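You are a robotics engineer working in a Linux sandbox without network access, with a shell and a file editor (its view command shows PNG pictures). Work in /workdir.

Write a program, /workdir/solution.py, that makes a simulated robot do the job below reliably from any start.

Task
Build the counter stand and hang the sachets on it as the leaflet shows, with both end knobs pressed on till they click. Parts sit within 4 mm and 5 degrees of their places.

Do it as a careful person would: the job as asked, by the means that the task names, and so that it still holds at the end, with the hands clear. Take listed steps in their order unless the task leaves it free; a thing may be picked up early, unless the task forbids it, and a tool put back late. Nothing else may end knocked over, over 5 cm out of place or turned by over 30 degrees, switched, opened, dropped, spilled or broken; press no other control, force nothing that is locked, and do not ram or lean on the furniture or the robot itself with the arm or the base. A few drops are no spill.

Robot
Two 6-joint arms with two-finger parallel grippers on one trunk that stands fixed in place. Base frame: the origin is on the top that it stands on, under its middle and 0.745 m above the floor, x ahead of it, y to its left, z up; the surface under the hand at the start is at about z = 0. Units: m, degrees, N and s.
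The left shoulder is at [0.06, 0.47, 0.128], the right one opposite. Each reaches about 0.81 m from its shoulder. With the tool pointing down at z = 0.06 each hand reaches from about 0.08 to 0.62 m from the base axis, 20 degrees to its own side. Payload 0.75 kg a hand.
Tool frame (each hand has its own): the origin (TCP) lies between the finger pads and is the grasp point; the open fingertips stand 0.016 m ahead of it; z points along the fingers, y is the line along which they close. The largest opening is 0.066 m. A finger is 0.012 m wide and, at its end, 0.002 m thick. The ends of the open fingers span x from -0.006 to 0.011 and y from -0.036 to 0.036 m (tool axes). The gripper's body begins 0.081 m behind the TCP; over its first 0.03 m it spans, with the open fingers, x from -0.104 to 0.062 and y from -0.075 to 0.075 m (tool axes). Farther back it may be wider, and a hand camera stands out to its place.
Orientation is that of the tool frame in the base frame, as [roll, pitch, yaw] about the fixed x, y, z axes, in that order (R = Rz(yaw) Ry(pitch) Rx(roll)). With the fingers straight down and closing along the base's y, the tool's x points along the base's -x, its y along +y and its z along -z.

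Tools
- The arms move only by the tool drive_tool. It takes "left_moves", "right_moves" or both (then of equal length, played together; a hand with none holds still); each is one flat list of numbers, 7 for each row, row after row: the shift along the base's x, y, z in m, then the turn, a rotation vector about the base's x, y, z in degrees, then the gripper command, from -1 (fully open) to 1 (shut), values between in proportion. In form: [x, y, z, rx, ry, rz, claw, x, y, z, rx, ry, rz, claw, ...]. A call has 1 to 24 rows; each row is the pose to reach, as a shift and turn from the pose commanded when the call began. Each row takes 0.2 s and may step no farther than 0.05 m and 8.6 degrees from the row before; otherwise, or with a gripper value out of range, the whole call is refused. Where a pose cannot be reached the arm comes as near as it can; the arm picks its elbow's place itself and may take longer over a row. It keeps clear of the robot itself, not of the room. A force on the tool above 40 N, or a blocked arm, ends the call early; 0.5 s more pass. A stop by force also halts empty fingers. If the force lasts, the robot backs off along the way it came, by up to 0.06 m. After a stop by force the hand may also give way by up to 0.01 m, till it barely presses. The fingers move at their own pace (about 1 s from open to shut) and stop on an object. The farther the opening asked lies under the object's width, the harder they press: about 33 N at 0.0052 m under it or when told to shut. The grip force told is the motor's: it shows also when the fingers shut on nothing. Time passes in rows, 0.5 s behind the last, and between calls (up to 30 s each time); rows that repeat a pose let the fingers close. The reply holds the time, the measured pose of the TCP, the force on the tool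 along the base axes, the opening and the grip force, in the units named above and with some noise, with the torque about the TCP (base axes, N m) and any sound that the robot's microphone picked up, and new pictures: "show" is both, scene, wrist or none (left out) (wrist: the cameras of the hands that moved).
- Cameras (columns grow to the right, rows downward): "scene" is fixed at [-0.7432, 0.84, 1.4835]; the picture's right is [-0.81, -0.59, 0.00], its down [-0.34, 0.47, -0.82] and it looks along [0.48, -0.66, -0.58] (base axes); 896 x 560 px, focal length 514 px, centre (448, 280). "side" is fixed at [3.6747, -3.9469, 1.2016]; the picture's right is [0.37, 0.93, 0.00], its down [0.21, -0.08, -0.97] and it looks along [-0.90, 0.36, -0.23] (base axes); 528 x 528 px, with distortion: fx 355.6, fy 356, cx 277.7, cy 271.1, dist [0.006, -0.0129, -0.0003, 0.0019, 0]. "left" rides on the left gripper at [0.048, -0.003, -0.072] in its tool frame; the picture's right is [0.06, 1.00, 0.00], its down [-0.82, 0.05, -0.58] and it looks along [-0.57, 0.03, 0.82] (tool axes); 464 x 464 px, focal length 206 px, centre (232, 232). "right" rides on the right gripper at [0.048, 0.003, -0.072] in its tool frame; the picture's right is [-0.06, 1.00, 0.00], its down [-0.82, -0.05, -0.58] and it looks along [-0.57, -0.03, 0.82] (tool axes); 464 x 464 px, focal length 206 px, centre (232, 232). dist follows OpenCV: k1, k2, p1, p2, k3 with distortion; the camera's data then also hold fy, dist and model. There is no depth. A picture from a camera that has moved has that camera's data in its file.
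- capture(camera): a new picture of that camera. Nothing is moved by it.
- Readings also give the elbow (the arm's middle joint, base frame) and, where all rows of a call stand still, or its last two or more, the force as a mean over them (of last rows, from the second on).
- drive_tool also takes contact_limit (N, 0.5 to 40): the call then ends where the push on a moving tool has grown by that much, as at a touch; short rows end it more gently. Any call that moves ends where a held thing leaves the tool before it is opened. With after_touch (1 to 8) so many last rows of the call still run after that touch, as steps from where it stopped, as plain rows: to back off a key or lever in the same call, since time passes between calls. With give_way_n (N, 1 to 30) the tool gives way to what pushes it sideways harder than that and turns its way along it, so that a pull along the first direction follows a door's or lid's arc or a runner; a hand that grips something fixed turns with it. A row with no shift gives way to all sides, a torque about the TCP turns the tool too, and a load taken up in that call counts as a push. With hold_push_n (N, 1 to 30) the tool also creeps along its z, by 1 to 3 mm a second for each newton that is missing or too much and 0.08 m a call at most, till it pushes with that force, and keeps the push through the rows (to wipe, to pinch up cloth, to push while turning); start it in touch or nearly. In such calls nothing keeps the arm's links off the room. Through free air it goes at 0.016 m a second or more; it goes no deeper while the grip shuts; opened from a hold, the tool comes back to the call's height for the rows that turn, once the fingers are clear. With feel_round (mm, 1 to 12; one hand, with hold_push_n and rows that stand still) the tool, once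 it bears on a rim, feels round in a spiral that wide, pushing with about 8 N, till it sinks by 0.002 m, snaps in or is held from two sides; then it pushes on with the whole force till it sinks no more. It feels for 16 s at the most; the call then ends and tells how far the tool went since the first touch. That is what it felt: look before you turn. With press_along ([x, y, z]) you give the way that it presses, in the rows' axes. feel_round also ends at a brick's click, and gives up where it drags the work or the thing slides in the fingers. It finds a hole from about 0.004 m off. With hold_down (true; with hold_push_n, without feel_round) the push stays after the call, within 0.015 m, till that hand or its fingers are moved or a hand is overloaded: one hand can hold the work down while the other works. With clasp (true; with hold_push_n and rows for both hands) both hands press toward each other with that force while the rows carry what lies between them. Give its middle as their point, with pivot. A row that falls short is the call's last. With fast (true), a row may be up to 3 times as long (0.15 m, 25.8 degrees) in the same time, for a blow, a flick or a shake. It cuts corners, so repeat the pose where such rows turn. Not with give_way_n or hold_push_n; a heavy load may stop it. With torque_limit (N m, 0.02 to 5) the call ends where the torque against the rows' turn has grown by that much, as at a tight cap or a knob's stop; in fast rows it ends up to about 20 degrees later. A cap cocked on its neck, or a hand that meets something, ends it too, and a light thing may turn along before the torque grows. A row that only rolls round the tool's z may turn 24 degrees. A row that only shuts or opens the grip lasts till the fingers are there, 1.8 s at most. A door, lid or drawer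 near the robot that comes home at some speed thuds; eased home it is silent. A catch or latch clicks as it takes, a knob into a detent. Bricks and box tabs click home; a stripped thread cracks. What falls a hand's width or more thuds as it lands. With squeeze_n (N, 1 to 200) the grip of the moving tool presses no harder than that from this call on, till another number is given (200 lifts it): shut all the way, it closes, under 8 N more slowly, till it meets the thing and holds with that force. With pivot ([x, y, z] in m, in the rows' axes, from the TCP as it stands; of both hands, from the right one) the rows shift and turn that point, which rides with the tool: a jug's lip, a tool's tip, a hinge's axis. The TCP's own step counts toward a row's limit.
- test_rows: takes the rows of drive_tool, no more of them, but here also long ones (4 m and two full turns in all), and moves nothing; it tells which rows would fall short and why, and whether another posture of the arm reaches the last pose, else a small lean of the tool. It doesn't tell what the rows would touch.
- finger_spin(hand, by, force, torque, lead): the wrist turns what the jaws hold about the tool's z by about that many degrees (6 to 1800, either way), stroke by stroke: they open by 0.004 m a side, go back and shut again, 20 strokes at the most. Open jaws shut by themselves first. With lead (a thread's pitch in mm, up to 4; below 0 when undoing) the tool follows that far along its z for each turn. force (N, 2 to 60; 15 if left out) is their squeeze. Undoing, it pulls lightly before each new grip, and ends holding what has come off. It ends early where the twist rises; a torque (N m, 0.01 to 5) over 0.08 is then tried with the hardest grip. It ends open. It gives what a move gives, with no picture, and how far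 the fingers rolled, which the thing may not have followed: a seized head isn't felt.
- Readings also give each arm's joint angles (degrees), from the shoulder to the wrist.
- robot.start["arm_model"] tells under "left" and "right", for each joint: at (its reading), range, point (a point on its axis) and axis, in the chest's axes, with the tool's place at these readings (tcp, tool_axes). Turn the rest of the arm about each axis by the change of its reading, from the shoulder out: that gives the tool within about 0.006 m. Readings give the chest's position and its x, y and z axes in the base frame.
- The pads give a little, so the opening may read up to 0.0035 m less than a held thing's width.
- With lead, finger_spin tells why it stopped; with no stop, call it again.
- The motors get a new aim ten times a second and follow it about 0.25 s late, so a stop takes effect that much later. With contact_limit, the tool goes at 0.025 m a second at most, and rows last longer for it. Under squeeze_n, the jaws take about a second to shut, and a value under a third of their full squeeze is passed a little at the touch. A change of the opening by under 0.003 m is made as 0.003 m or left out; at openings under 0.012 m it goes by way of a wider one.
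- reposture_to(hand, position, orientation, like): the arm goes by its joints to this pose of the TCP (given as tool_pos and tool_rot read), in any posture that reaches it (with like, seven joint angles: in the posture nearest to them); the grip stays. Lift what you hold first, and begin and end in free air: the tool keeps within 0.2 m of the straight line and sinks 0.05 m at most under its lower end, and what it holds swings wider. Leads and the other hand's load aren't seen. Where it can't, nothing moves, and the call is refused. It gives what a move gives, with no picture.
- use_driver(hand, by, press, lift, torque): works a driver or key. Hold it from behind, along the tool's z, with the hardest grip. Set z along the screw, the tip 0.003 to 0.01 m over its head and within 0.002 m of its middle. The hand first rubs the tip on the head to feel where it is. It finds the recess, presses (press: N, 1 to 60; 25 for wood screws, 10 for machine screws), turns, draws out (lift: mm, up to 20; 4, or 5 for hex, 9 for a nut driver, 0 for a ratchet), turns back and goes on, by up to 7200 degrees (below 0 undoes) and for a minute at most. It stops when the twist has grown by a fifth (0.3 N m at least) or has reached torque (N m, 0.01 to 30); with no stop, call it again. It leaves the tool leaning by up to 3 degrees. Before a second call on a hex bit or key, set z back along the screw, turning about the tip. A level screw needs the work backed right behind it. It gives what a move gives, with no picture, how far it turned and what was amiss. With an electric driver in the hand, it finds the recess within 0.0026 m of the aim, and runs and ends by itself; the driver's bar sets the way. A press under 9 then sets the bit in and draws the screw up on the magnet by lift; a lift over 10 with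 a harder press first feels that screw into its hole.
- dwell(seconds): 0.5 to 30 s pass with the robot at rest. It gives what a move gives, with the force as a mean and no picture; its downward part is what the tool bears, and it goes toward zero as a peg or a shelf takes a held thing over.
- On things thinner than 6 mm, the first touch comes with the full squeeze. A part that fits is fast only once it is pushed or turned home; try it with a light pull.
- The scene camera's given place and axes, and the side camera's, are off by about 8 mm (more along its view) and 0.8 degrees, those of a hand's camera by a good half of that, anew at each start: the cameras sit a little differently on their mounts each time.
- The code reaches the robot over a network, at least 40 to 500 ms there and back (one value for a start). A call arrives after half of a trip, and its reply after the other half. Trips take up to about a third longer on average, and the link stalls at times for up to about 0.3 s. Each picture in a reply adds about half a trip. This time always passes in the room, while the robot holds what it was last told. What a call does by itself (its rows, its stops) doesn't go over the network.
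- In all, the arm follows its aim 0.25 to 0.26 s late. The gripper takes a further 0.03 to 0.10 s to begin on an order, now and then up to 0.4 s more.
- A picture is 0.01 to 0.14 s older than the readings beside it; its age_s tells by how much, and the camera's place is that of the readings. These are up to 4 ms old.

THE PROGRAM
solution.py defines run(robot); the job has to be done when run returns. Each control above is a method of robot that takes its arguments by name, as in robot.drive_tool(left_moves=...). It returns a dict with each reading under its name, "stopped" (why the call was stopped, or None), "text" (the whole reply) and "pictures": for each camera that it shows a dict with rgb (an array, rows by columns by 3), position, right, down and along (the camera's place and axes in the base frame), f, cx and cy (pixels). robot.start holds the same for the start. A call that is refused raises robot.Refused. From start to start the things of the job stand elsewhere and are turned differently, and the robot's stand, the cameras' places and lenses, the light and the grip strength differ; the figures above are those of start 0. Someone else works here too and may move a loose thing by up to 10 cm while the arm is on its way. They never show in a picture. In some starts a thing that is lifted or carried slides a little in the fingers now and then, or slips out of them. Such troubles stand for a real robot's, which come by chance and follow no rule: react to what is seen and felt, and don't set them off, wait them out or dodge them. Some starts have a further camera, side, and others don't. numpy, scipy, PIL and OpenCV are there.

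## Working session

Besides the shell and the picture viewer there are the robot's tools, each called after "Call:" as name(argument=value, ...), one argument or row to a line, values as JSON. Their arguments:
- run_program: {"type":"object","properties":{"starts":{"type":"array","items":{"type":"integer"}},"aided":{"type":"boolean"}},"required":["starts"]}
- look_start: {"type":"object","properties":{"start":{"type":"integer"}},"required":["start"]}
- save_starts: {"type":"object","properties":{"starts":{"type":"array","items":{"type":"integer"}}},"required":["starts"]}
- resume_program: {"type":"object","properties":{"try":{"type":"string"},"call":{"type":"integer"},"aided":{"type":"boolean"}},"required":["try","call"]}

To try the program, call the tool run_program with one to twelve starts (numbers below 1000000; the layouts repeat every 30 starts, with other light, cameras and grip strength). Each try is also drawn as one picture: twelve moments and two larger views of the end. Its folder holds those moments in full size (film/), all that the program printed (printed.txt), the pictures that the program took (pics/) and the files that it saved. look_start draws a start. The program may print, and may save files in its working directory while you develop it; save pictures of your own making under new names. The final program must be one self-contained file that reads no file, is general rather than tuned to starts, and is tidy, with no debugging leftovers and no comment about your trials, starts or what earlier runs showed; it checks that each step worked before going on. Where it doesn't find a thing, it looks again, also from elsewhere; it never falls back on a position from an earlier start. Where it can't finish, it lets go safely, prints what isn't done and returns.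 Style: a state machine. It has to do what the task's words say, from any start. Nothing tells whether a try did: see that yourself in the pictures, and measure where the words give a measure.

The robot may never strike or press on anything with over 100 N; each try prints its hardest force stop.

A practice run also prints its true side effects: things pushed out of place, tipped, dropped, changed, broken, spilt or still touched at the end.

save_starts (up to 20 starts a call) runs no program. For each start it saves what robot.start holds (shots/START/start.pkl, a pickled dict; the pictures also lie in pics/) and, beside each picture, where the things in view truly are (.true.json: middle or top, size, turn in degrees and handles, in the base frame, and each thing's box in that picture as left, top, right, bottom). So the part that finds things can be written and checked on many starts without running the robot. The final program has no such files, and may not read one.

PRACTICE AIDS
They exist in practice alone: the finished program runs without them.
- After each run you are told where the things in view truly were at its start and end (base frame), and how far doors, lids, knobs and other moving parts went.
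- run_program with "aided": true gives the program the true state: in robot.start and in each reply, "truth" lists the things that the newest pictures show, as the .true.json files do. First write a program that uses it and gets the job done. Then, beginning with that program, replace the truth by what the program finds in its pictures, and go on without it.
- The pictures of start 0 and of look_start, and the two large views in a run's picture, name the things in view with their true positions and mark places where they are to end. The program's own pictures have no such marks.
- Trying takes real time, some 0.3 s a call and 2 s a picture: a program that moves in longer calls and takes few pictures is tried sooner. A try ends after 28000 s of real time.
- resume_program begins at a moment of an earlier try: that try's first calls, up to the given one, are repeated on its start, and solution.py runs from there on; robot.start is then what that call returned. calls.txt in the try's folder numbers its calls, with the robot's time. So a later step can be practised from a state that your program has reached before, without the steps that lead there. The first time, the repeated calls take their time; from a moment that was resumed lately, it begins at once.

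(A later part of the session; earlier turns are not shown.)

```bash
cd /workdir; cat src/30_motion.py
```

```text
# ----------------------------------------------------------------------------
# Motion.  Paths are rows of read joints.  The joints sag and stick, so the
# commands lead the path by what gravity and friction will take away.
# ----------------------------------------------------------------------------
class Trouble(Exception):
    """A step did not come off; the state machine looks again and goes on from what it sees."""


ROW_SHIFT, ROW_TURN, ROWS_PER_CALL = 0.05, 8.6 * DEG, 24
WIDEST = 0.066
FAST, STEADY, SLOW, CREEP = 0.04, 0.02, 0.008, 0.003      # metres a row


def divided(path, step=1.5 * DEG):
    """The same joint path with points no farther apart than `step`."""
    path = np.asarray(path, float)
    parts = [np.linspace(a, b, int(np.abs(b - a).max() / step) + 2)[1:] for a, b in zip(path, path[1:])]
    return np.vstack([path[:1]] + parts)


def strides(hand, path):
    """The tool's shift and turn from each point of a joint path to the next."""
    T = fk(hand, np.asarray(path))
    cos = (np.sum(T[1:, :3, :3] * T[:-1, :3, :3], (1, 2)) - 1) / 2
    return norm(np.diff(T[:, :3, 3], axis=0)), np.arccos(np.clip(cos, -1, 1))


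def paced(paths, speed):
    """Joint paths cut into equally many rows that start and end gently."""
    paths = {hand: divided(path) for hand, path in paths.items()}
    effort = {}
    for hand, path in paths.items():
        shift, turn = strides(hand, path)
        turn = np.maximum(turn, 0.7 * np.abs(np.diff(path, axis=0)).max(1))
        effort[hand] = np.r_[0, np.cumsum(np.maximum(shift / speed, turn / min(7 * DEG, 6 * speed)) + 1e-9)]
    rows = np.arange(math.ceil(max(e[-1] for e in effort.values()) + (1.2 if speed > SLOW else 0))) + 0.5
    share = np.cumsum(np.minimum(np.minimum(rows, rows[::-1]) + 0.3, 1.8 if speed > SLOW else 0.5))
    return {hand: np.column_stack([np.interp(share / share[-1] * effort[hand][-1], effort[hand], joint)
                                   for joint in path.T]) for hand, path in paths.items()}


class Arm:
    """One arm: its model, its latest readings, what it was last told and what it holds."""
    SAG = np.array([0.18, 0.18, 0.155, 0.9, 0.7, 3.0]) * DEG       # per N m
    FRICTION = np.array([0.19, 0.23, 0.14, 0.24, 0.22, 0.24]) * DEG
    FRICTION_PER_LOAD = np.array([0, 0.084, 0.097, 0, 0, 0]) * DEG

    def __init__(self, hand, start):
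        self.hand = hand
        self.model = ArmModel(hand, inv(read_tool(start, hand)) @ read_camera(start["pictures"][hand]))
        self.read(start)
        self.opening = self.width
        self.held = self.grasp = self.grip = None       # the thing in the fingers, how, and its pose in the tool frame
        self.bias = np.eye(4)                   # takes poses on the stand to this arm's own reckoning
        self.trim = np.zeros((3, 6))            # learnt leads for joints that go back, rest and go forth
        self.way = np.zeros(6, int)
        self.command, self.adrift = self.lead(self.q, self.way), True

    def read(self, reply):
        self.q = ik(self.hand, read_tool(reply, self.hand))
        self.width = reply[self.hand + "_width"]

    @property
    def tool(self):
        return self.model.tool(self.q)

    def lead(self, q, way):
        """The command under which joints that move the given ways (-1, 0, 1) come to rest at q."""
        torque = gravity_torque(self.hand, q, self.held.shape.mass if self.held else 0.0)
        friction = self.FRICTION + self.FRICTION_PER_LOAD * np.abs(torque)
        return q - self.SAG * torque + way * friction + self.trim[way + 1, np.arange(6)]

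    def commands(self, rows):
        """Commands for the rows of a path, and for coming to rest at its end."""
        reached, commands, self.way = self.q, [], np.zeros(6, int)
        for q in rows:
            moves = np.abs(q - reached) > 0.04 * DEG
            self.way, reached = np.where(moves, np.sign(q - reached), self.way).astype(int), np.where(moves, q, reached)
            commands.append(self.lead(q, self.way))
        return np.array(commands + commands[-1:] * 2 + [self.lead(rows[-1], 0 * self.way)])

    def learn(self, goal):
        """Trims the leads by what a move through free air has missed its goal."""
        miss = goal - self.q
        self.adrift |= np.abs(miss).max() > 1.5 * DEG
        lesson = 0.8 * np.clip(miss, -0.6 * DEG, 0.6 * DEG) - 0.6 * np.clip(miss, -0.2 * DEG, 0.2 * DEG)
        for side in (-1, 1):
            self.trim[side + 1] += lesson * np.abs(self.way) * (0.7 + 0.3 * side * self.way)
        self.trim = np.clip(self.trim, -0.6 * DEG, 0.6 * DEG)
        self.trim[1] = (self.trim[0] + self.trim[2]) / 2

    def line(self, *poses):
        """Joint path along straight lines through true tool poses."""
        steps = [poses[0]]
        for a, b in zip(poses, poses[1:]):
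            distance, turn = gap(a, b)
            steps += [blend(a, b, s) for s in np.linspace(0, 1, int(max(distance / 0.01, turn / (3 * DEG))) + 2)[1:]]
        path = self.model.joints(np.array(steps))
        if not np.all((path > JOINT_LOW - 3 * DEG) & (path < JOINT_HIGH + 3 * DEG)):
            raise Trouble("a move of the %s hand is out of reach" % self.hand)
        return path


class Rig:
    """The robot's controls, with both arms' state kept up to date."""

    def __init__(self, robot):
        self.robot = robot
        self.arms = {hand: Arm(hand, robot.start) for hand in HANDS}

    def call(self, name, **arguments):
        try:
            reply = getattr(self.robot, name)(**arguments)
        except self.robot.Refused as refusal:
            raise Trouble("%s was refused: %s" % (name, refusal))
        for hand, arm in self.arms.items():
            if hand + "_tool_pos" in reply:
                arm.read(reply)
        return reply

    def play(self, commands, show="none", **options):
        """Sends equally long joint commands as rows, in as many calls as they need."""
        commands = {hand: np.vstack([self.arms[hand].command, c]) for hand, c in commands.items()}
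        pieces = np.max([np.maximum(shift / ROW_SHIFT, turn / ROW_TURN) for shift, turn in
                         (strides(hand, c) for hand, c in commands.items())], 0) // 0.97 + 1
        at = np.concatenate([i + np.arange(1, n + 1) / n for i, n in enumerate(pieces)])
        calls = np.array_split(at, math.ceil(len(at) / ROWS_PER_CALL))
        for part in calls:
            moves = {}
            for hand, c in commands.items():
                arm = self.arms[hand]
                rows = np.column_stack([np.interp(part, np.arange(len(c)), joint) for joint in c.T])
                begin, poses = fk(hand, arm.command), fk(hand, rows)
                turns = rotvec(poses[:, :3, :3] @ begin[:3, :3].T) / DEG
                claw = np.full(len(rows), np.clip(1 - 2 * arm.opening / WIDEST, -1, 1))
                moves[hand + "_moves"] = np.column_stack([poses[:, :3, 3] - begin[:3, 3], turns, claw]).ravel().tolist()
                arm.command = rows[-1]
            reply = self.call("drive_tool", **moves, **options, show=show if part is calls[-1] else "none")
            if reply["stopped"]:
                for hand in commands:
                    arm = self.arms[hand]
                    arm.command, arm.adrift = arm.lead(arm.q, 0 * arm.way), True
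                raise Trouble("the move was stopped: %s" % reply["stopped"])
        return reply

    def follow(self, rows, free=True, **options):
        """Runs paced rows; `free` says that nothing is meant to be touched on the way."""
        reply = self.play({hand: self.arms[hand].commands(r) for hand, r in rows.items()}, **options)
        if free:
            for hand, r in rows.items():
                self.arms[hand].learn(r[-1])
        return reply

    def move(self, hand, *poses, speed=SLOW, free=True):
        """Moves in straight lines through true tool poses."""
        arm = self.arms[hand]
        return self.follow(paced({hand: arm.line(arm.tool, *poses)}, speed), free)

    def settle(self, hand, goal, point, tolerance):
        """Nudges the hand until a point that rides with it (tool frame) is where the goal has it."""
        for _ in range(3):
            if norm(apply(self.arms[hand].tool, point) - apply(goal, point)).max() > tolerance:
                self.move(hand, goal)

    def set_fingers(self, openings, squeeze=200):
        """Opens or shuts the fingers with the arms at rest."""
        for hand, opening in openings.items():
            self.arms[hand].opening = opening
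        return self.play({hand: [self.arms[hand].command] * 3 for hand in openings}, squeeze_n=squeeze)

    def push(self, hand, rest, force):
        """Presses with a force (N, base axes) from the joints `rest`, then lets off."""
        arm = self.arms[hand]
        torque = push_torque(hand, rest, force)
        way = np.where(np.abs(torque) > 0.3, np.sign(torque), 0).astype(int)
        rows = [arm.lead(rest, way) + share * arm.SAG * torque for share in (0.3, 0.6, 0.8, 1, 1, 1, 1)]
        return self.play({hand: rows + [arm.lead(rest, 0 * way)]})

    def synchronise(self, hand):
        """Commands the present pose outright, so that what the arm was last told is known."""
        arm = self.arms[hand]
        arm.trim[:] = 0
        command = arm.lead(arm.q, 0 * arm.way)
        T = fk(hand, command)
        self.call("reposture_to", hand=hand, position=T[:3, 3].tolist(),
                  orientation=Rotation.from_matrix(T[:3, :3]).as_euler("xyz", degrees=True).tolist())
        arm.command, arm.adrift = command, False
```

```bash
cd /workdir; cat src/62_grasps.py src/65_plan.py
```

```text
# ----------------------------------------------------------------------------
# Grasps (tool poses in the thing's frame) and the places that the leaflet shows.
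# ----------------------------------------------------------------------------
Grasp = namedtuple("Grasp", "G width opening squeeze lying back cost")
HOVER = 0.05        # how far over a grasp the hand stops to look, and how far it lifts or backs off


def pinches(shape, leans, tip, width, spare, yaws=(0,), squeeze=200, lying=False):
    """Grasps with the fingertips' middle at tip(sin, cos of the lean), in mm along the yaw and up."""
    grasps = []
    for yaw, lean, roll in itertools.product(np.radians(yaws), np.radians(leans), (0, math.pi)):
        ahead, up = tip(math.sin(lean), math.cos(lean))
        R = hand_axes(yaw, lean, roll)
        G = pose(axis_rot(2, yaw) @ (ahead, 0, up) * MM - R @ (FINGER_X, 0, FINGER_TIP), R)
        body = cKDTree(shape.cloud).query(apply(G, BODY_BALLS[:, :3]))[0] - BODY_BALLS[:, 3]
        if body.min() > 3 * MM:
            grasps.append(Grasp(G, width * MM, min((width + spare) * MM, WIDEST), squeeze, lying,
                                -R[:, 2] if lying else EZ, 0.0 if lying else 1.5 * lean ** 2))
    return grasps


STANDING_GRASPS = {
    FOOT: pinches(FOOT, (0, 15, 28, 40), lambda s, c: (9 * s, 16.5 + 5 * s), 9, 22, range(0, 360, 15)),
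    POST: pinches(POST, (0, 15, 28, 40), lambda s, c: (11 * s, 108.5 + 5 * s), 9, 20),
    RAIL: pinches(RAIL, (0, 15, 28, 40), lambda s, c: (5 * s, 1.5 + 5 * s), 30, 16, (90, -90)),
    HEADER: pinches(HEADER, (0, 15, 28, 40, 50), lambda s, c: (12 * s, 34), 3, 20, (90,)),
    SACHET: pinches(SACHET, (0, 12, 24, 35, 45), lambda s, c: (7 * s - 16, 67 + 3 * s), 3, 11, (90,)),
    KNOB: pinches(KNOB, (0, 15, 30), lambda s, c: (6 * s, 3 + 5 * s), 20, 16)}
LYING_GRASPS = {
    POST: pinches(POST, (45, 60, 75, 90, 115), lambda s, c: (12 - 5 * abs(c), 62 - 10 * c), 17.4, 18, lying=True),
    SACHET: pinches(SACHET, (45, 55, 70, 90, 115), lambda s, c: (7.5 - 5 * abs(c), 30 - 6 * c), 47, 19, squeeze=6, lying=True),
    KNOB: pinches(KNOB, (45, 60, 90, 115), lambda s, c: (8 - 5 * abs(c), 2.5 + 5 * s), 20, 16, lying=True)}


def grasps_of(shape, T):
    return (STANDING_GRASPS if T[2, 2] > math.cos(40 * DEG) else LYING_GRASPS).get(shape, [])


def stances(shape, T):
    """The poses in which a thing is just the same; when it lies, its x points down."""
    if T[2, 2] > math.cos(40 * DEG):
        count = shape.symmetry or 24
        return T @ pose(R=axis_rot(2, np.arange(count) * 2 * math.pi / count))
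    if shape.symmetry == ROUND:
        return pose(T[:3, 3], frame(T[:3, 2], -EZ))[None]
    return (T @ flat_pose(0, 0, 0, math.pi * (T[2, 0] > 0 and shape.symmetry == 2)))[None]


def spun_like(shape, T, like):
    """Of the poses in which a thing is just the same, the one nearest to another."""
    if shape.symmetry == ROUND:
        return pose(T[:3, 3], frame(T[:3, 2], like[:3, 0]))
    return T @ flat_pose(0, 0, 0, math.pi * (T[:3, 1] @ like[:3, 1] < 0 and shape.symmetry == 2))


class Place:
    """Where a thing belongs.  Its way lists shifts from the seat: ready, poised, ..., engaged, ..."""

    def __init__(self, step, shape, colour, y=0.0):
        self.step, self.shape, self.colour, self.y, self.thing = step, shape, colour, y, None

    def __str__(self):
        return "step %d, %s %s" % (self.step, self.colour, self.shape.kind)


class PinPlace(Place):
    """On one or two pins, given as (place below, tip of its pin); the seat is `depth` under the tips."""

    def __init__(self, step, shape, colour, pins, depth):
        super().__init__(step, shape, colour, np.mean([below.y + tip[1] for below, tip in pins]))
        self.pins, self.supports = pins, [below for below, _ in pins]
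        self.holes = np.array([(0, below.y + tip[1] - self.y, 0) for below, tip in pins])
        self.ready, self.poised = (depth + 14 * MM) * EZ, (depth + 4 * MM) * EZ
        self.entry, self.onward = [(depth - 7 * MM) * EZ], [-1.5 * MM * EZ]
        self.depth = depth

    def seat(self):
        tips = np.array([apply(below.thing.T, tip) for below, tip in self.pins])
        yaw = yaw_of(tips[-1] - tips[0]) - math.pi / 2 if len(tips) > 1 else 0.0
        return flat_pose(*tips.mean(0) - self.depth * EZ, yaw)


class PegPlace(Place):
    """On a peg of a rail."""
    OUT, SLACK = 32 * MM, HOLE_RADIUS - PEG_RADIUS

    def __init__(self, step, colour, rail, y):
        super().__init__(step, SACHET, colour, y)
        self.supports, self.holes = [rail], np.array([SACHET_HOLE_Z * EZ])
        self.ready, self.poised, *way = [np.array([x - self.OUT, 0, z - PEG_Z + self.SLACK]) for x, z in np.array(
            [(80, 12), (68, 12), (62, 11.5), (55, 8), (49, 5.3), (32, 5), (32, 1.5)]) * MM]
        self.entry, self.onward = way[:2], way[2:]

    def seat(self):
        rail = self.supports[0].thing.T
        hole = apply(rail, (self.OUT, self.y, PEG_Z)) - self.SLACK * EZ
        return flat_pose(*hole - SACHET_HOLE_Z * EZ, yaw_of(rail[:3, 0]))


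def leaflet():
    """The places in the leaflet's order.  Seen from the front, the stand's y runs to the right."""
    foot, tip = Place(1, FOOT, "grey"), POST_TOP * EZ
    pin = POST_TOP - POST_SHOULDER
    black = [PinPlace(2, POST, "black", [(foot, (0, y, FOOT_PIN_TOP))], FOOT_PIN_TOP - FOOT_TOP) for y in (-PIN_Y, PIN_Y)]
    lower = PinPlace(3, RAIL, "red", [(post, tip) for post in black], pin)
    chrome = [PinPlace(5, POST, "chrome", [(post, tip)], pin - RAIL_TOP) for post in black]
    upper = PinPlace(6, RAIL, "red", [(post, tip) for post in chrome], pin)
    row = ("orange", "green", "blue", "purple")
    return [foot, *black, lower, *[PegPlace(4, colour, lower, y) for colour, y in zip(row, PEG_YS)],
            *chrome, upper, *[PegPlace(7, colour, upper, y) for colour, y in zip(row[::-1], PEG_YS)],
            PinPlace(8, HEADER, "yellow", [(post, tip) for post in chrome], pin - RAIL_TOP),
            *[PinPlace(9, KNOB, "gold", [(post, tip)], pin - RAIL_TOP - HEADER_BAR_TOP) for post in chrome]]
# ----------------------------------------------------------------------------
# Planning: which hand takes what by which grasp, and from where to look.
# ----------------------------------------------------------------------------
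Carry = namedtuple("Carry", "cost hand thing grasp stance goal place")      # no place: to be parked at the goal
Slide = namedtuple("Slide", "cost path grasps")
STAND_X = 0.27      # where the line of pins is to be, so that both arms reach all of the stand


def other_hand(hand):
    return HANDS[1 - HANDS.index(hand)]


def cheapest(plans):
    return min((plan for plan in plans if plan and plan.cost < np.inf), key=lambda plan: plan.cost, default=None)


def best_ends(room, grasps, poses, shifts):
    """For each grasp, the cost of the best of a thing's poses and that pose; the hand passes the shifts."""
    if not grasps:
        return np.zeros(0), poses[:0]
    tools = poses[None] @ np.array([grasp.G for grasp in grasps])[:, None]
    backs = np.einsum("pij,gj->gpi", poses[:, :3, :3], np.array([grasp.back for grasp in grasps]))
    ways = np.stack([shifted(tools, 0 * backs + shift) for shift in (np.zeros(3), *shifts(backs))], 2)
    costs = room.costs(ways, grasps[0].opening)
    return costs.min(1), poses[costs.argmin(1)]


class Planner:
    def __init__(self, bench):
        self.bench, self.arms = bench, bench.rig.arms

    def pick_ends(self, room, shape, T):
        return best_ends(room, grasps_of(shape, T), stances(shape, T), lambda back: (HOVER / 2 * EZ, (HOVER + 0.005) * EZ))

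    def put_ends(self, room, grasps, shape, goal, ready):
        return best_ends(room, grasps, stances(shape, goal), lambda back: (ready / 2, ready, HOVER / 2 * back, HOVER * back))

    @staticmethod
    def joined(hand, thing, grasps, picks, puts, place):
        costs = picks[0] + puts[0] + [grasp.cost for grasp in grasps]
        if len(costs):
            k = costs.argmin()
            return Carry(costs[k], hand, thing, grasps[k], picks[1][k], puts[1][k], place)

    def place_ends(self, room, grasps, place):
        seat = place.seat()
        return self.put_ends(room, grasps, place.shape, seat, seat[:3, :3] @ place.ready)

    def direct(self, thing, place):
        """The best way to take a thing straight to its place."""
        if thing.shape is SACHET and not thing.upright:
            return None
        grasps, plans = grasps_of(thing.shape, thing.T), []
        for hand in HANDS:
            room = self.bench.room(hand, without=[thing])
            picks = self.pick_ends(room, thing.shape, thing.T)
            if np.isfinite(picks[0]).any():
                plans.append(self.joined(hand, thing, grasps, picks, self.place_ends(room, grasps, place), place))
        return cheapest(plans)

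    def parking_poses(self, thing, tilt, keep_out, near):
        """For free spots on the bench top, the best first, the poses in which a thing can rest there."""
        bench, shape = self.bench, thing.shape
        taken = covered([other for other in bench.known() if other is not thing]) | ~bench.where | keep_out
        clear = ndimage.distance_transform_edt(np.pad(~taken, 1))[1:-1, 1:-1] * CELL
        worth = 1 + 8 * np.minimum(clear, 0.06) - norm(SPOTS - near[:2]) - 3 * np.maximum(SPOTS[..., 0] - 0.42, 0)
        yaws = np.arange(0, 360 / shape.symmetry if shape.symmetry else 1, 45) if tilt == 0 else np.arange(0, 360, 45)
        spots = SPOTS[clear > 0.026]
        for i in peaks(worth[clear > 0.026], spots, 40, 0.035):
            poses = [flat_pose(*spots[i], 0, yaw * DEG) @ resting(shape, tilt) for yaw in yaws]
            yield [T for T in poses if on_map(clear, apply(T, shape.cloud[::4])).min() > 0.014]

    def parking(self, thing, place=None, keep_out=False):
        """The best way to stand a thing where it can be taken again; failing that, to lay it where it can be stood up."""
        shape = thing.shape
        rooms = {hand: self.bench.room(hand, without=[thing]) for hand in HANDS}
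        holder = next((arm for arm in self.arms.values() if arm.held is thing), None)
        if holder:
            grasps, picks = [holder.grasp._replace(G=inv(holder.grip))], {holder.hand: (np.zeros(1), thing.T[None])}
        else:
            grasps = grasps_of(shape, thing.T)
            picks = {hand: self.pick_ends(rooms[hand], shape, thing.T) for hand in HANDS}
        picks = {hand: ends for hand, ends in picks.items() if np.isfinite(ends[0]).any()}
        near = place.seat()[:3, 3] - 0.15 * EX if place else thing.middle
        for tilt in RESTS[shape] if grasps and grasps[0].lying else [0]:
            later = grasps_of(shape, resting(shape, tilt))
            if tilt:
                onward = dict.fromkeys(HANDS, np.array([0 if grasp.G[2, 2] < -0.6 else np.inf for grasp in later]))
            else:
                onward = {hand: np.array([grasp.cost for grasp in later])
                          + (self.place_ends(rooms[hand], later, place)[0] if place else 0) for hand in HANDS}
            takers, plans = [hand for hand in HANDS if np.isfinite(onward[hand]).any()], []
            for rank, goals in enumerate(self.parking_poses(thing, tilt, keep_out, near) if picks and takers else []):
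                for goal in goals:
                    first = cheapest(self.joined(hand, thing, grasps, picks[hand],
                                                 self.put_ends(rooms[hand], grasps, shape, goal, HOVER * EZ), None) for hand in picks)
                    if first:
                        then = min((self.pick_ends(rooms[hand], shape, goal)[0] + onward[hand]).min() for hand in takers)
                        plans.append(first._replace(cost=first.cost + then + 0.1 * rank))
                if cheapest(plans) and 0.1 * rank + 1.5 > cheapest(plans).cost:
                    break
            if cheapest(plans):
                return cheapest(plans)
        return None

    def next_carry(self, places, vacant):
        """The next carry toward filling the vacant places of one step, the farthest reach first."""
        loose = [thing for thing in self.bench.loose(places) if not thing.lost]

        def candidates(place):
            twin = [p for p in places if p is not place and p.thing is None and (p.shape, p.colour) == (place.shape, place.colour)]
            things = [thing for thing in loose if (thing.shape, thing.colour) == (place.shape, place.colour)]
            here, there = [apply(places[0].thing.T, (0, p.y, 0))[1] for p in (place, (twin or [place])[0])]
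            return sorted(things, key=lambda thing: (thing.middle[1] - here) ** 2 - 1.01 * bool(twin) * (thing.middle[1] - there) ** 2)

        def reach(place):
            return min([norm(place.seat()[:3, 3] - SHOULDER["left" if thing.middle[1] > 0 else "right"])
                        for thing in candidates(place)[:1]], default=0)

        for place in sorted(vacant, key=reach, reverse=True):
            for thing in candidates(place):
                carry = self.direct(thing, place)
                if not carry or carry.cost > 4:
                    relay = self.parking(thing, place)
                    carry = cheapest([carry, relay and relay._replace(cost=relay.cost + 2 + 3 * thing.parked)])
                if carry:
                    return carry
        for thing in candidates(vacant[0]):
            tree = cKDTree(thing.cloud())
            for distance, _, neighbour in sorted((tree.query(other.cloud()[::5])[0].min(), k, other) for k, other in enumerate(loose)):
                carry = neighbour is not thing and distance < 0.08 and self.parking(neighbour, keep_out=covered([thing], 0.08))
                if carry:
                    return carry
        raise Trouble("no way was found to do %s" % vacant[0])

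    def foot_path(self, foot):
        """Poses that slide the foot between the trays until it faces the robot."""
        sides = [apply(tray.T, TRAY.corners)[:, 1] for tray in self.bench.things if tray.shape is TRAY]
        low = max([side.max() for side in sides if side.mean() < 0], default=-1.0)
        high = min([side.min() for side in sides if side.mean() > 0], default=1.0)
        centre, yaw = FOOT.middle * (1, 1, 0), yaw_of(foot.T[:3, 0])
        start, path = apply(foot.T, centre), [flat_pose(*foot.T[:2, 3], 0, yaw)]
        for share in np.linspace(0, 1, 31)[1:]:
            turn = flat_pose(0, 0, 0, yaw + share * wrap(math.pi - yaw))
            half = min(apply(turn, FOOT.corners - centre)[:, 1].max() + 0.012, (high - low) / 2)
            x, y = start[:2] + share * (np.array([STAND_X - centre[0], 0]) - start[:2])
            path.append(shifted(turn, (x, np.clip(y, low + half, high - half), 0)) @ pose(-centre))

    def slide(self, foot, path):
        """A grasp for each hand, on a pin of the foot, that serves along as much of the path as can be."""
        rooms = {hand: self.bench.room(hand, without=[foot]) for hand in HANDS}
        for count in (31, 21, 13, 7):
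            plans, poses = [], path[np.linspace(0, count - 1, 6).astype(int)]
            poses = np.concatenate([poses, shifted(poses[[0, -1]], HOVER * EZ)])
            for ys in ((-PIN_Y, PIN_Y), (PIN_Y, -PIN_Y)):
                options = []
                for hand, y in zip(HANDS, ys):
                    grasps = [grasp._replace(G=shifted(grasp.G, y * EY)) for grasp in STANDING_GRASPS[FOOT]]
                    tools = poses[None] @ np.array([grasp.G for grasp in grasps])[:, None]
                    costs = rooms[hand].costs(tools, grasps[0].opening, 0.015) + [grasp.cost for grasp in grasps]
                    options.append([(costs[k], grasps[k], arm_balls(self.arms[hand], self.arms[hand].model.rough_joints(tools[k]), 0.03, False))
                                    for k in np.argsort(costs)[:12] if costs[k] < np.inf])
                for a, b in sorted(itertools.product(*options), key=lambda pair: pair[0][0] + pair[1][0]):
                    if (norm(a[2][0][:, :, None] - b[2][0][:, None]) - a[2][1][:, None] - b[2][1]).min() > 0.04:
                        plans.append(Slide(a[0] + b[0], path[:count], dict(zip(HANDS, (a[1], b[1])))))
                        break
            if plans:
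                return cheapest(plans)
        raise Trouble("the foot's pins are out of reach")

    def vantage(self, hand, points, room, screens=(), unlike=(), distance=0.17, pitch=30 * DEG):
        """Joints from which the hand's camera sees the points, from another side than the `unlike` directions."""
        arm, target = self.arms[hand], points.mean(0)
        far, down, around, roll = (a.ravel() for a in np.meshgrid(
            distance * np.array([0.85, 1.05, 1.3, 1.6]), np.radians([12, 25, 38, 52, 68]),
            np.arange(24) * 15 * DEG, np.arange(8) * 45 * DEG))
        axes = axis_rot(2, around) @ axis_rot(1, math.pi / 2 + down) @ axis_rot(2, roll)
        sights, R = axes[..., 2], axes @ axis_rot(1, 14 * DEG)
        eyes = target - far[:, None] * sights
        q = arm.model.rough_joints(pose(eyes - R @ arm.model.mount()[:3, 3], R))
        cost = (strain(q) + 3 * np.log(far / distance) ** 2 + 4 * (far - distance) + 2 * (down - pitch) ** 2
                + 0.12 * np.nan_to_num(np.abs(q - arm.q)).sum(1))
        for sight in unlike:
            cost = cost + 2 * (sights @ sight) ** 4
        order = [k for k in np.argsort(cost)[:400] if cost[k] < np.inf]
        gaps = room.gaps(q[order], arm.opening) if order else []
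        plans = [(cost[k] + 3 * pierced(eyes[k], points, list(screens), 0.9).mean() + 30 * max(0.035 - gap_, 0), k)
                 for k, gap_ in zip(order, gaps) if gap_ > 0.018][:120]
        return [q[k] for _, k in sorted(plans)[:4]]
```

```bash
cd /workdir; cat src/70_bench.py src/60_room.py
```

```text
# ----------------------------------------------------------------------------
# The bench: what is known about the things on it, and the looks that tell it.
# ----------------------------------------------------------------------------
SURVEY = (      # the left hand's x, y, z, yaw, lean and roll; the right hand mirrors them
    (0.19, 0.14, 0.28, -70, 10, -90), (0.37, 0.19, 0.29, 80, 5, 0), (0.37, 0.14, 0.3, 80, -15, 0),
    (0.19, 0.27, 0.29, 30, 30, 0), (0.25, 0.34, 0.29, 60, 35, 0), (0.29, 0.49, 0.27, -10, 45, -70),
    (0.23, 0.19, 0.27, -80, 35, 0), (0.37, 0.24, 0.27, -110, -15, 0), (0.26, 0.55, 0.28, -110, -15, 0),
    (0.35, 0.55, 0.3, -30, 0, 70), (0.36, 0.49, 0.29, -90, 30, 20), (0.27, 0.55, 0.3, -60, 30, 0))
FOUND = 0.27        # the least score of a thing that is found anew
SEEN = 0.25         # the least score of a thing that is seen again where it was expected


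def survey_joints(hand, x, y, z, yaw, lean, roll):
    side = np.sign(SHOULDER[hand][1])
    return ik(hand, pose((x, side * y, z), hand_axes(side * yaw * DEG, lean * DEG, side * roll * DEG)))


def fixtures(where, points):
    """A cloud over the robot's own columns and over whatever stands around the worktop."""
    around = ~where & ~ROBOT_FEET
    depth = ndimage.distance_transform_edt(around) * CELL
    height = np.minimum(0.05 + depth, 0.1)
    tall = points[on_map(around & (depth > 0.02), points) & (points[:, 2] > 0.05) & (points[:, 2] < 0.4)
                  & (norm(points[:, :2] - (0.5, 0)) < 0.6) & (np.abs(points[:, 0] - 0.55) < 0.2)]
    if len(tall) >= 8:
        terms, keep = np.column_stack([tall[:, :2], np.ones(len(tall))]), slice(None)
        for _ in range(5):
            slope = np.linalg.lstsq(terms[keep], tall[keep, 2], rcond=None)[0]
            miss = np.abs(terms @ slope - tall[:, 2])
            keep = miss < 2.5 * np.median(miss) + MM
        board = cKDTree(tall[keep, :2]).query(SPOTS)[0] < 0.16
        height = np.where(board, np.clip(SPOTS @ slope[:2] + slope[2] + 0.015, 0.015, 0.3), height)
    shown = around & (depth < 0.2) & (np.indices(depth.shape).sum(0) % 2 == 0)
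    clouds = [np.column_stack([SPOTS[shown], height[shown]])]
    clouds += [np.column_stack([SPOTS[shown & (depth < 0.01)], share * height[shown & (depth < 0.01)]]) for share in (0.4, 0.7)]
    clouds += [Shape.skin(rod(*column)) for column in ROBOT_COLUMNS]
    return thinned(np.vstack(clouds), 8 * MM)


def grip_freedom(thing, tool, loose):
    """How a held thing may sit otherwise than believed: mostly it slides and turns between the pads."""
    x, y, z = tool[:3, :3].T
    lever, firm = thing.middle - tool[:3, 3], 0.3 + 0.3 * loose
    shifts = [np.r_[way, 0, 0, 0] for way in (2 * MM * loose * x, 1.5 * MM * firm * y, 2 * MM * loose * z)]
    turns = [np.r_[np.cross(way, lever), way] for way in (1.5 * DEG * firm * x, 2.5 * DEG * loose * y, 1.5 * DEG * firm * z)]
    return np.column_stack(shifts + turns)


class Bench:
    def __init__(self, rig):
        self.rig, self.things = rig, []
        self.gains = dict.fromkeys(HANDS, np.ones(3, np.float32))
        self.where = ~ROBOT_FEET
        self.fixtures = fixtures(self.where, np.zeros((0, 3)))

    def loose(self, places):
        placed = [place.thing for place in places]
        return [thing for thing in solids(self.things) if thing not in placed]

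    def present(self):
        return [thing for thing in solids(self.things) if not thing.lost]

    def room(self, hand, without=(), extra=()):
        held = [arm.held for arm in self.rig.arms.values()]
        clouds = [thing.cloud() for thing in self.present() if thing not in [*without, *held]]
        return Room(self.rig.arms[hand], [self.fixtures, *clouds, *extra], ground_map(self.things))

    def view(self, hand, picture):
        arm, other = self.rig.arms[hand], self.rig.arms[other_hand(hand)]
        view = View(arm.model, picture, arm.width)
        view.screens = hand_planes(other.tool, other.width)
        balance(view, self.gains[hand])
        return view

    def look(self, hand):
        view = self.view(hand, self.rig.call("capture", camera=hand)["pictures"][hand])
        self.rig.arms[hand].q = view.q
        return view

    def survey(self):
        """Looks over the bench with both hands, calibrates the arms on the pictures and finds the kit."""
        rig, views, mounts = self.rig, [], {hand: [] for hand in HANDS}
        rig.follow(paced({hand: [arm.q, survey_joints(hand, 0.28, 0.22, 0.29, 0, 0, 0)] for hand, arm in rig.arms.items()}, FAST))
        for hand in HANDS:
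            rig.synchronise(hand)
        for stop in SURVEY:
            reply = rig.follow(paced({hand: [arm.q, survey_joints(hand, *stop)] for hand, arm in rig.arms.items()}, FAST), show="wrist")
            for hand in HANDS:
                mounts[hand].append(inv(read_tool(reply, hand)) @ read_camera(reply["pictures"][hand]))
                views.append(self.view(hand, reply["pictures"][hand]))
        for hand, arm in rig.arms.items():
            M = np.array(mounts[hand])
            arm.model.nominal_mount = pose(M[:, :3, 3].mean(0), Rotation.from_matrix(M[:, :3, :3]).mean().as_matrix())
        self.study(views)

    def study(self, views):
        for view in views:
            view.place()
        bundle = Bundle({hand: arm.model for hand, arm in self.rig.arms.items()}, views)
        for scale in (30, 10, 4, 2, 1, 0.7, 0.7):
            bundle.step(scale)
        for view in views:
            view.gain = np.ones(3, np.float32)
        for hand in HANDS:
            self.gains[hand] = WOOD / np.median(np.vstack([wood_samples(view, 1) for view in views if view.hand == hand]), 0)
        for view in views:
            balance(view, self.gains[view.hand])
        self.things = [Thing(shape, colour, np.eye(4)) for shape, colour, count in KIT for _ in range(count)]
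        for thing in self.things:
            thing.lost = True
        self.find(views, [thing for thing in self.things if thing.shape in (TRAY, FOOT, RAIL)], ~ROBOT_FEET)
        refine(bundle, self.known(), 3)
        self.where = worktop(Votes(views), self.known())
        self.find(views, [thing for thing in self.things if thing.lost], self.where)
        refine(bundle, self.known(), 3)
        self.things = [thing for thing in self.things if not (thing.lost and thing.shape is TRAY)]
        self.fixtures = fixtures(self.where, bundle.sure_points())

    def known(self):
        return [thing for thing in self.things if not thing.lost]

    def find(self, views, wanted, where):
        """Looks for lost things in the views."""
        votes = None
        for (shape, colour), group in itertools.groupby(wanted, lambda thing: (thing.shape, thing.colour)):
            group = list(group)
            if votes is None or shape is POST:
                votes = Votes(views, self.known())
            for thing, (score, found) in zip(group, detect(votes, shape, colour, len(group), self.known(), where)):
                LOG("find", thing, score, found.middle / MM, angle(found.T[:3, 2], EZ) / DEG)  #dev
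                if score > (0.1 if shape is TRAY else FOUND):
                    thing.T, thing.lost = found.T, False

    def sight(self, thing, views, free, search=True):
        """Fits a thing where it is expected; tells whether it is there."""
        result = fit(thing, thing.T, views, free, self.present(), search)
        match = paint_match(thing, result.T, views, self.present())
        LOG("sight", thing, result.score, result.count, match, (apply(result.T, thing.shape.middle) - thing.middle) / MM, angle(result.T[:3, 2], EZ) / DEG)  #dev
        seen = result.score > SEEN and result.count >= 12 and match > 0.15
        if seen:
            thing.T = result.T
        return seen

    def anchor(self, view, stand, target, search):
        """Sets a view right by the parts of the stand that it shows, and its arm's bias with it."""
        arm = self.rig.arms[view.hand]
        view.carry(inv(arm.bias))
        if arm.held:
            arm.held.T = view.tool @ arm.grip
        free = freedom(3 * MM, 3 * MM, 0.5 * DEG, 0.6 * DEG) * (1 if search else 0.3)
        result = fit(Group(stand, target), np.eye(4), [view], free, self.present(), search)
        LOG("anchor", view.hand, result.score, result.count, (apply(result.T, target) - target) / MM, (apply(arm.bias @ result.T, target) - target) / MM)  #dev
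        seen = result.score > SEEN and result.count >= 20
        if seen:
            view.carry(inv(result.T))
            arm.bias = arm.bias @ result.T
        return seen

    def measure_grip(self, arm, views, loose):
        """Finds how the thing sits in the hand whose view comes first."""
        thing, tool = arm.held, views[0].tool
        thing.T = tool @ arm.grip
        seen = self.sight(thing, views, grip_freedom(thing, tool, loose), search=loose > 0.5)
        arm.grip = inv(tool) @ spun_like(thing.shape, thing.T, tool @ arm.grip)
        thing.T = tool @ arm.grip
        return seen
# ----------------------------------------------------------------------------
# Keeping clear.  An arm is a set of balls, everything else a cloud of points.
# ----------------------------------------------------------------------------
def finger_balls():
    """Balls (x, y, z, radius) of the finger on the +y side, its pad at y = 0."""
    heights, halves, thicknesses = np.array(FINGER[::-1], float).T
    balls = []
    for z in (13.5, 8, 2, -5, -13, -23, -35, -50, -67):
        half, radius = np.interp(z, heights, halves), max(np.interp(z, heights, thicknesses) / 2, 1.5)
        balls += [(FINGER_X / MM + x, radius, z, radius) for x in np.linspace(radius - half, half - radius, 3)]
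    return np.array(balls) * MM


FINGER_BALLS = finger_balls()
BODY_BALLS = np.array([(x, y, -90, 18) for x in (-9, 9) for y in np.linspace(-62, 62, 7)]
                      + [(x, 0, -120, 33) for x in (-5, -30, -55, -77, -98)]
                      + [(x, 0, -86, 19) for x in (32, 50)]
                      + [(0, 0, z, 46) for z in (-160, -185, -210)]) * MM
LINK_RADIUS = 0.045
SPHERE = unit(box(*[(-1, 0, 1)] * 3)[np.arange(27) != 13])
ROBOT_COLUMNS = [((0, 0, 0), (0, 0, 0.09), 0.05), ((0, 0, 0.09), (-0.16, 0, 0.58), 0.03),
                 *[((x, y, 0), (x, y, height), radius) for x, y, _ in SHOULDER.values()
                   for height, radius in ((0.012, 0.105), (0.14, 0.062))]]


def hand_balls(opening):
    finger = FINGER_BALLS + (0, opening / 2, 0, 0)
    return np.vstack([finger, finger * (1, -1, 1, 1), BODY_BALLS])


def arm_balls(arm, q, opening, laden):
    """Centres and radii of the balls of an arm at a stack of joint vectors."""
    balls = hand_balls(opening)
    if laden and arm.held:
        points = apply(arm.grip, thinned(arm.held.shape.cloud, 12 * MM))
        balls = np.vstack([balls, np.column_stack([points, np.full(len(points), 2 * MM)])])
    elbow, wrist, tool = arm.model.limbs(q)
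    along = np.linspace(0, 1, 7)[:, None]
    links = np.concatenate([elbow[:, None] + along * (wrist - elbow)[:, None],
                            elbow[:, None] + along[1:3] * (SHOULDER[arm.hand] - elbow)[:, None]], 1)
    centres = balls[:, :3] @ tool[:, :3, :3].swapaxes(1, 2) + tool[:, None, :3, 3]
    return np.concatenate([centres, links], 1), np.r_[balls[:, 3], np.full(links.shape[1], LINK_RADIUS)]


def arm_cloud(arm, q, opening):
    centres, radii = arm_balls(arm, np.atleast_2d(q), opening, True)
    return thinned((centres[:, :, None] + (radii[:, None, None] + 5 * MM) * SPHERE).reshape(-1, 3), 5 * MM)


def strain(q):
    """How awkward postures are; infinite out of reach."""
    room = np.minimum(q - JOINT_LOW, JOINT_HIGH - q)
    cost = (np.sum(np.maximum(1 - room / (22 * DEG), 0) ** 2, -1) + 2 * np.maximum(1 - q[..., 4] / (30 * DEG), 0) ** 2
            + 0.12 * q[..., 3] ** 2 + 0.04 * q[..., 5] ** 2)
    return np.where((room.min(-1) > 2 * DEG) & (q[..., 4] > 10 * DEG), cost, np.inf)


class Room:
    """What one arm has to keep clear of."""
    FAR = 0.09

    def __init__(self, arm, clouds, ground):
        self.arm, self.ground, self.tree = arm, ground, cKDTree(np.vstack(clouds), balanced_tree=False)

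    def gaps(self, q, opening, laden=False):
        """The least clearance of the arm at each of a stack of joint vectors."""
        centres, radii = arm_balls(self.arm, q, opening, laden)
        near = np.minimum(self.tree.query(centres, eps=0.1, distance_upper_bound=self.FAR)[0], self.FAR)
        above = centres[..., 2] - on_map(self.ground, centres) + 6 * MM
        return (np.minimum(near, above) - radii).min(-1)

    def costs(self, tools, opening, wanted=7 * MM):
        """How ill the hand fits each row of tool poses; infinite where it does not."""
        q = self.arm.model.rough_joints(tools)
        cost = strain(q).max(-1)
        fits = np.isfinite(cost) & (np.ptp(q, axis=-2).max(-1) < 150 * DEG)
        gaps = np.zeros(cost.shape)
        if fits.any():
            gaps[fits] = self.gaps(q[fits].reshape(-1, 6), opening).reshape(-1, q.shape[-2]).min(1)
        return np.where(gaps > 0, cost + 3 * np.maximum(1 - gaps / wanted, 0) ** 2, np.inf)

    def exits(self, q, opening):
        """Straight ways out from a posture, each with the clearance at its end."""
        T = self.arm.model.tool(q)
        home = unit((SHOULDER[self.arm.hand] - T[:3, 3]) * (1, 1, 0))
        found = [(q[None], self.gaps(q[None], opening, True)[0])]
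        for way in (EZ, unit(EZ + home), -T[:3, 2], unit(0.4 * EZ + home), unit(0.5 * EZ - EX)):
            path = self.arm.model.joints(pose(T[:3, 3] + np.outer(np.arange(21) * 0.01, way), T[:3, :3]))
            path = path[:np.argmin(np.r_[True, np.isfinite(strain(path[1:])), False])]
            path[0] = q
            gaps = self.gaps(path, opening, True)
            free = np.minimum.accumulate(gaps) > min(gaps[0] - 2 * MM, 8 * MM)
            found += [(path[:n + 1], gaps[n]) for n in (3, 6, 10, 15, 20) if n < len(path) and free[n]]
        return found

    def route(self, start, goal, opening):
        """Joint paths, one after the other, that lead clear of everything; None if there are none."""
        def length(a, b):
            return np.abs(b - a) @ (1, 1, 1, 0.4, 0.5, 0.3)

        def lifted(q, by):
            return np.clip(q + by * DEG * np.array([0, -1, 0.3, 0, 0.5, 0]), JOINT_LOW, JOINT_HIGH)

        ways, rest = [], rest_joints(self.arm)
        for (out, out_gap), (back, back_gap) in itertools.product(self.exits(start, opening), self.exits(goal, opening)):
            a, b = out[-1], back[-1]
            for via in ([], [lifted((a + b) / 2, 15)], [lifted(a, 20), lifted(b, 20)], [rest], [lifted(rest, 20)]):
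                corners = np.array([a, *via, b])
                cost = length(corners[:-1], corners[1:]).sum() + 0.03 * (len(out) + len(back)) + 0.2 * len(via)
                ways.append((cost, min(out_gap, back_gap), out, corners, back))
        ways.sort(key=lambda way: way[0])
        for margin in (0.028, 0.016, 0.007):
            for _, _, out, corners, back in [way for way in ways if way[1] > margin][:150]:
                path = divided(corners, 2.5 * DEG)
                if all(self.gaps(part, opening, True).min() > margin for part in (path[::5], path)):
                    return [part for part in (out, corners, back[::-1]) if len(part) > 1]
        return None


def rest_joints(arm):
    side = np.sign(SHOULDER[arm.hand][1])
    return ik(arm.hand, pose((0.26, 0.4 * side, 0.28), hand_axes(-20 * DEG * side)))
```

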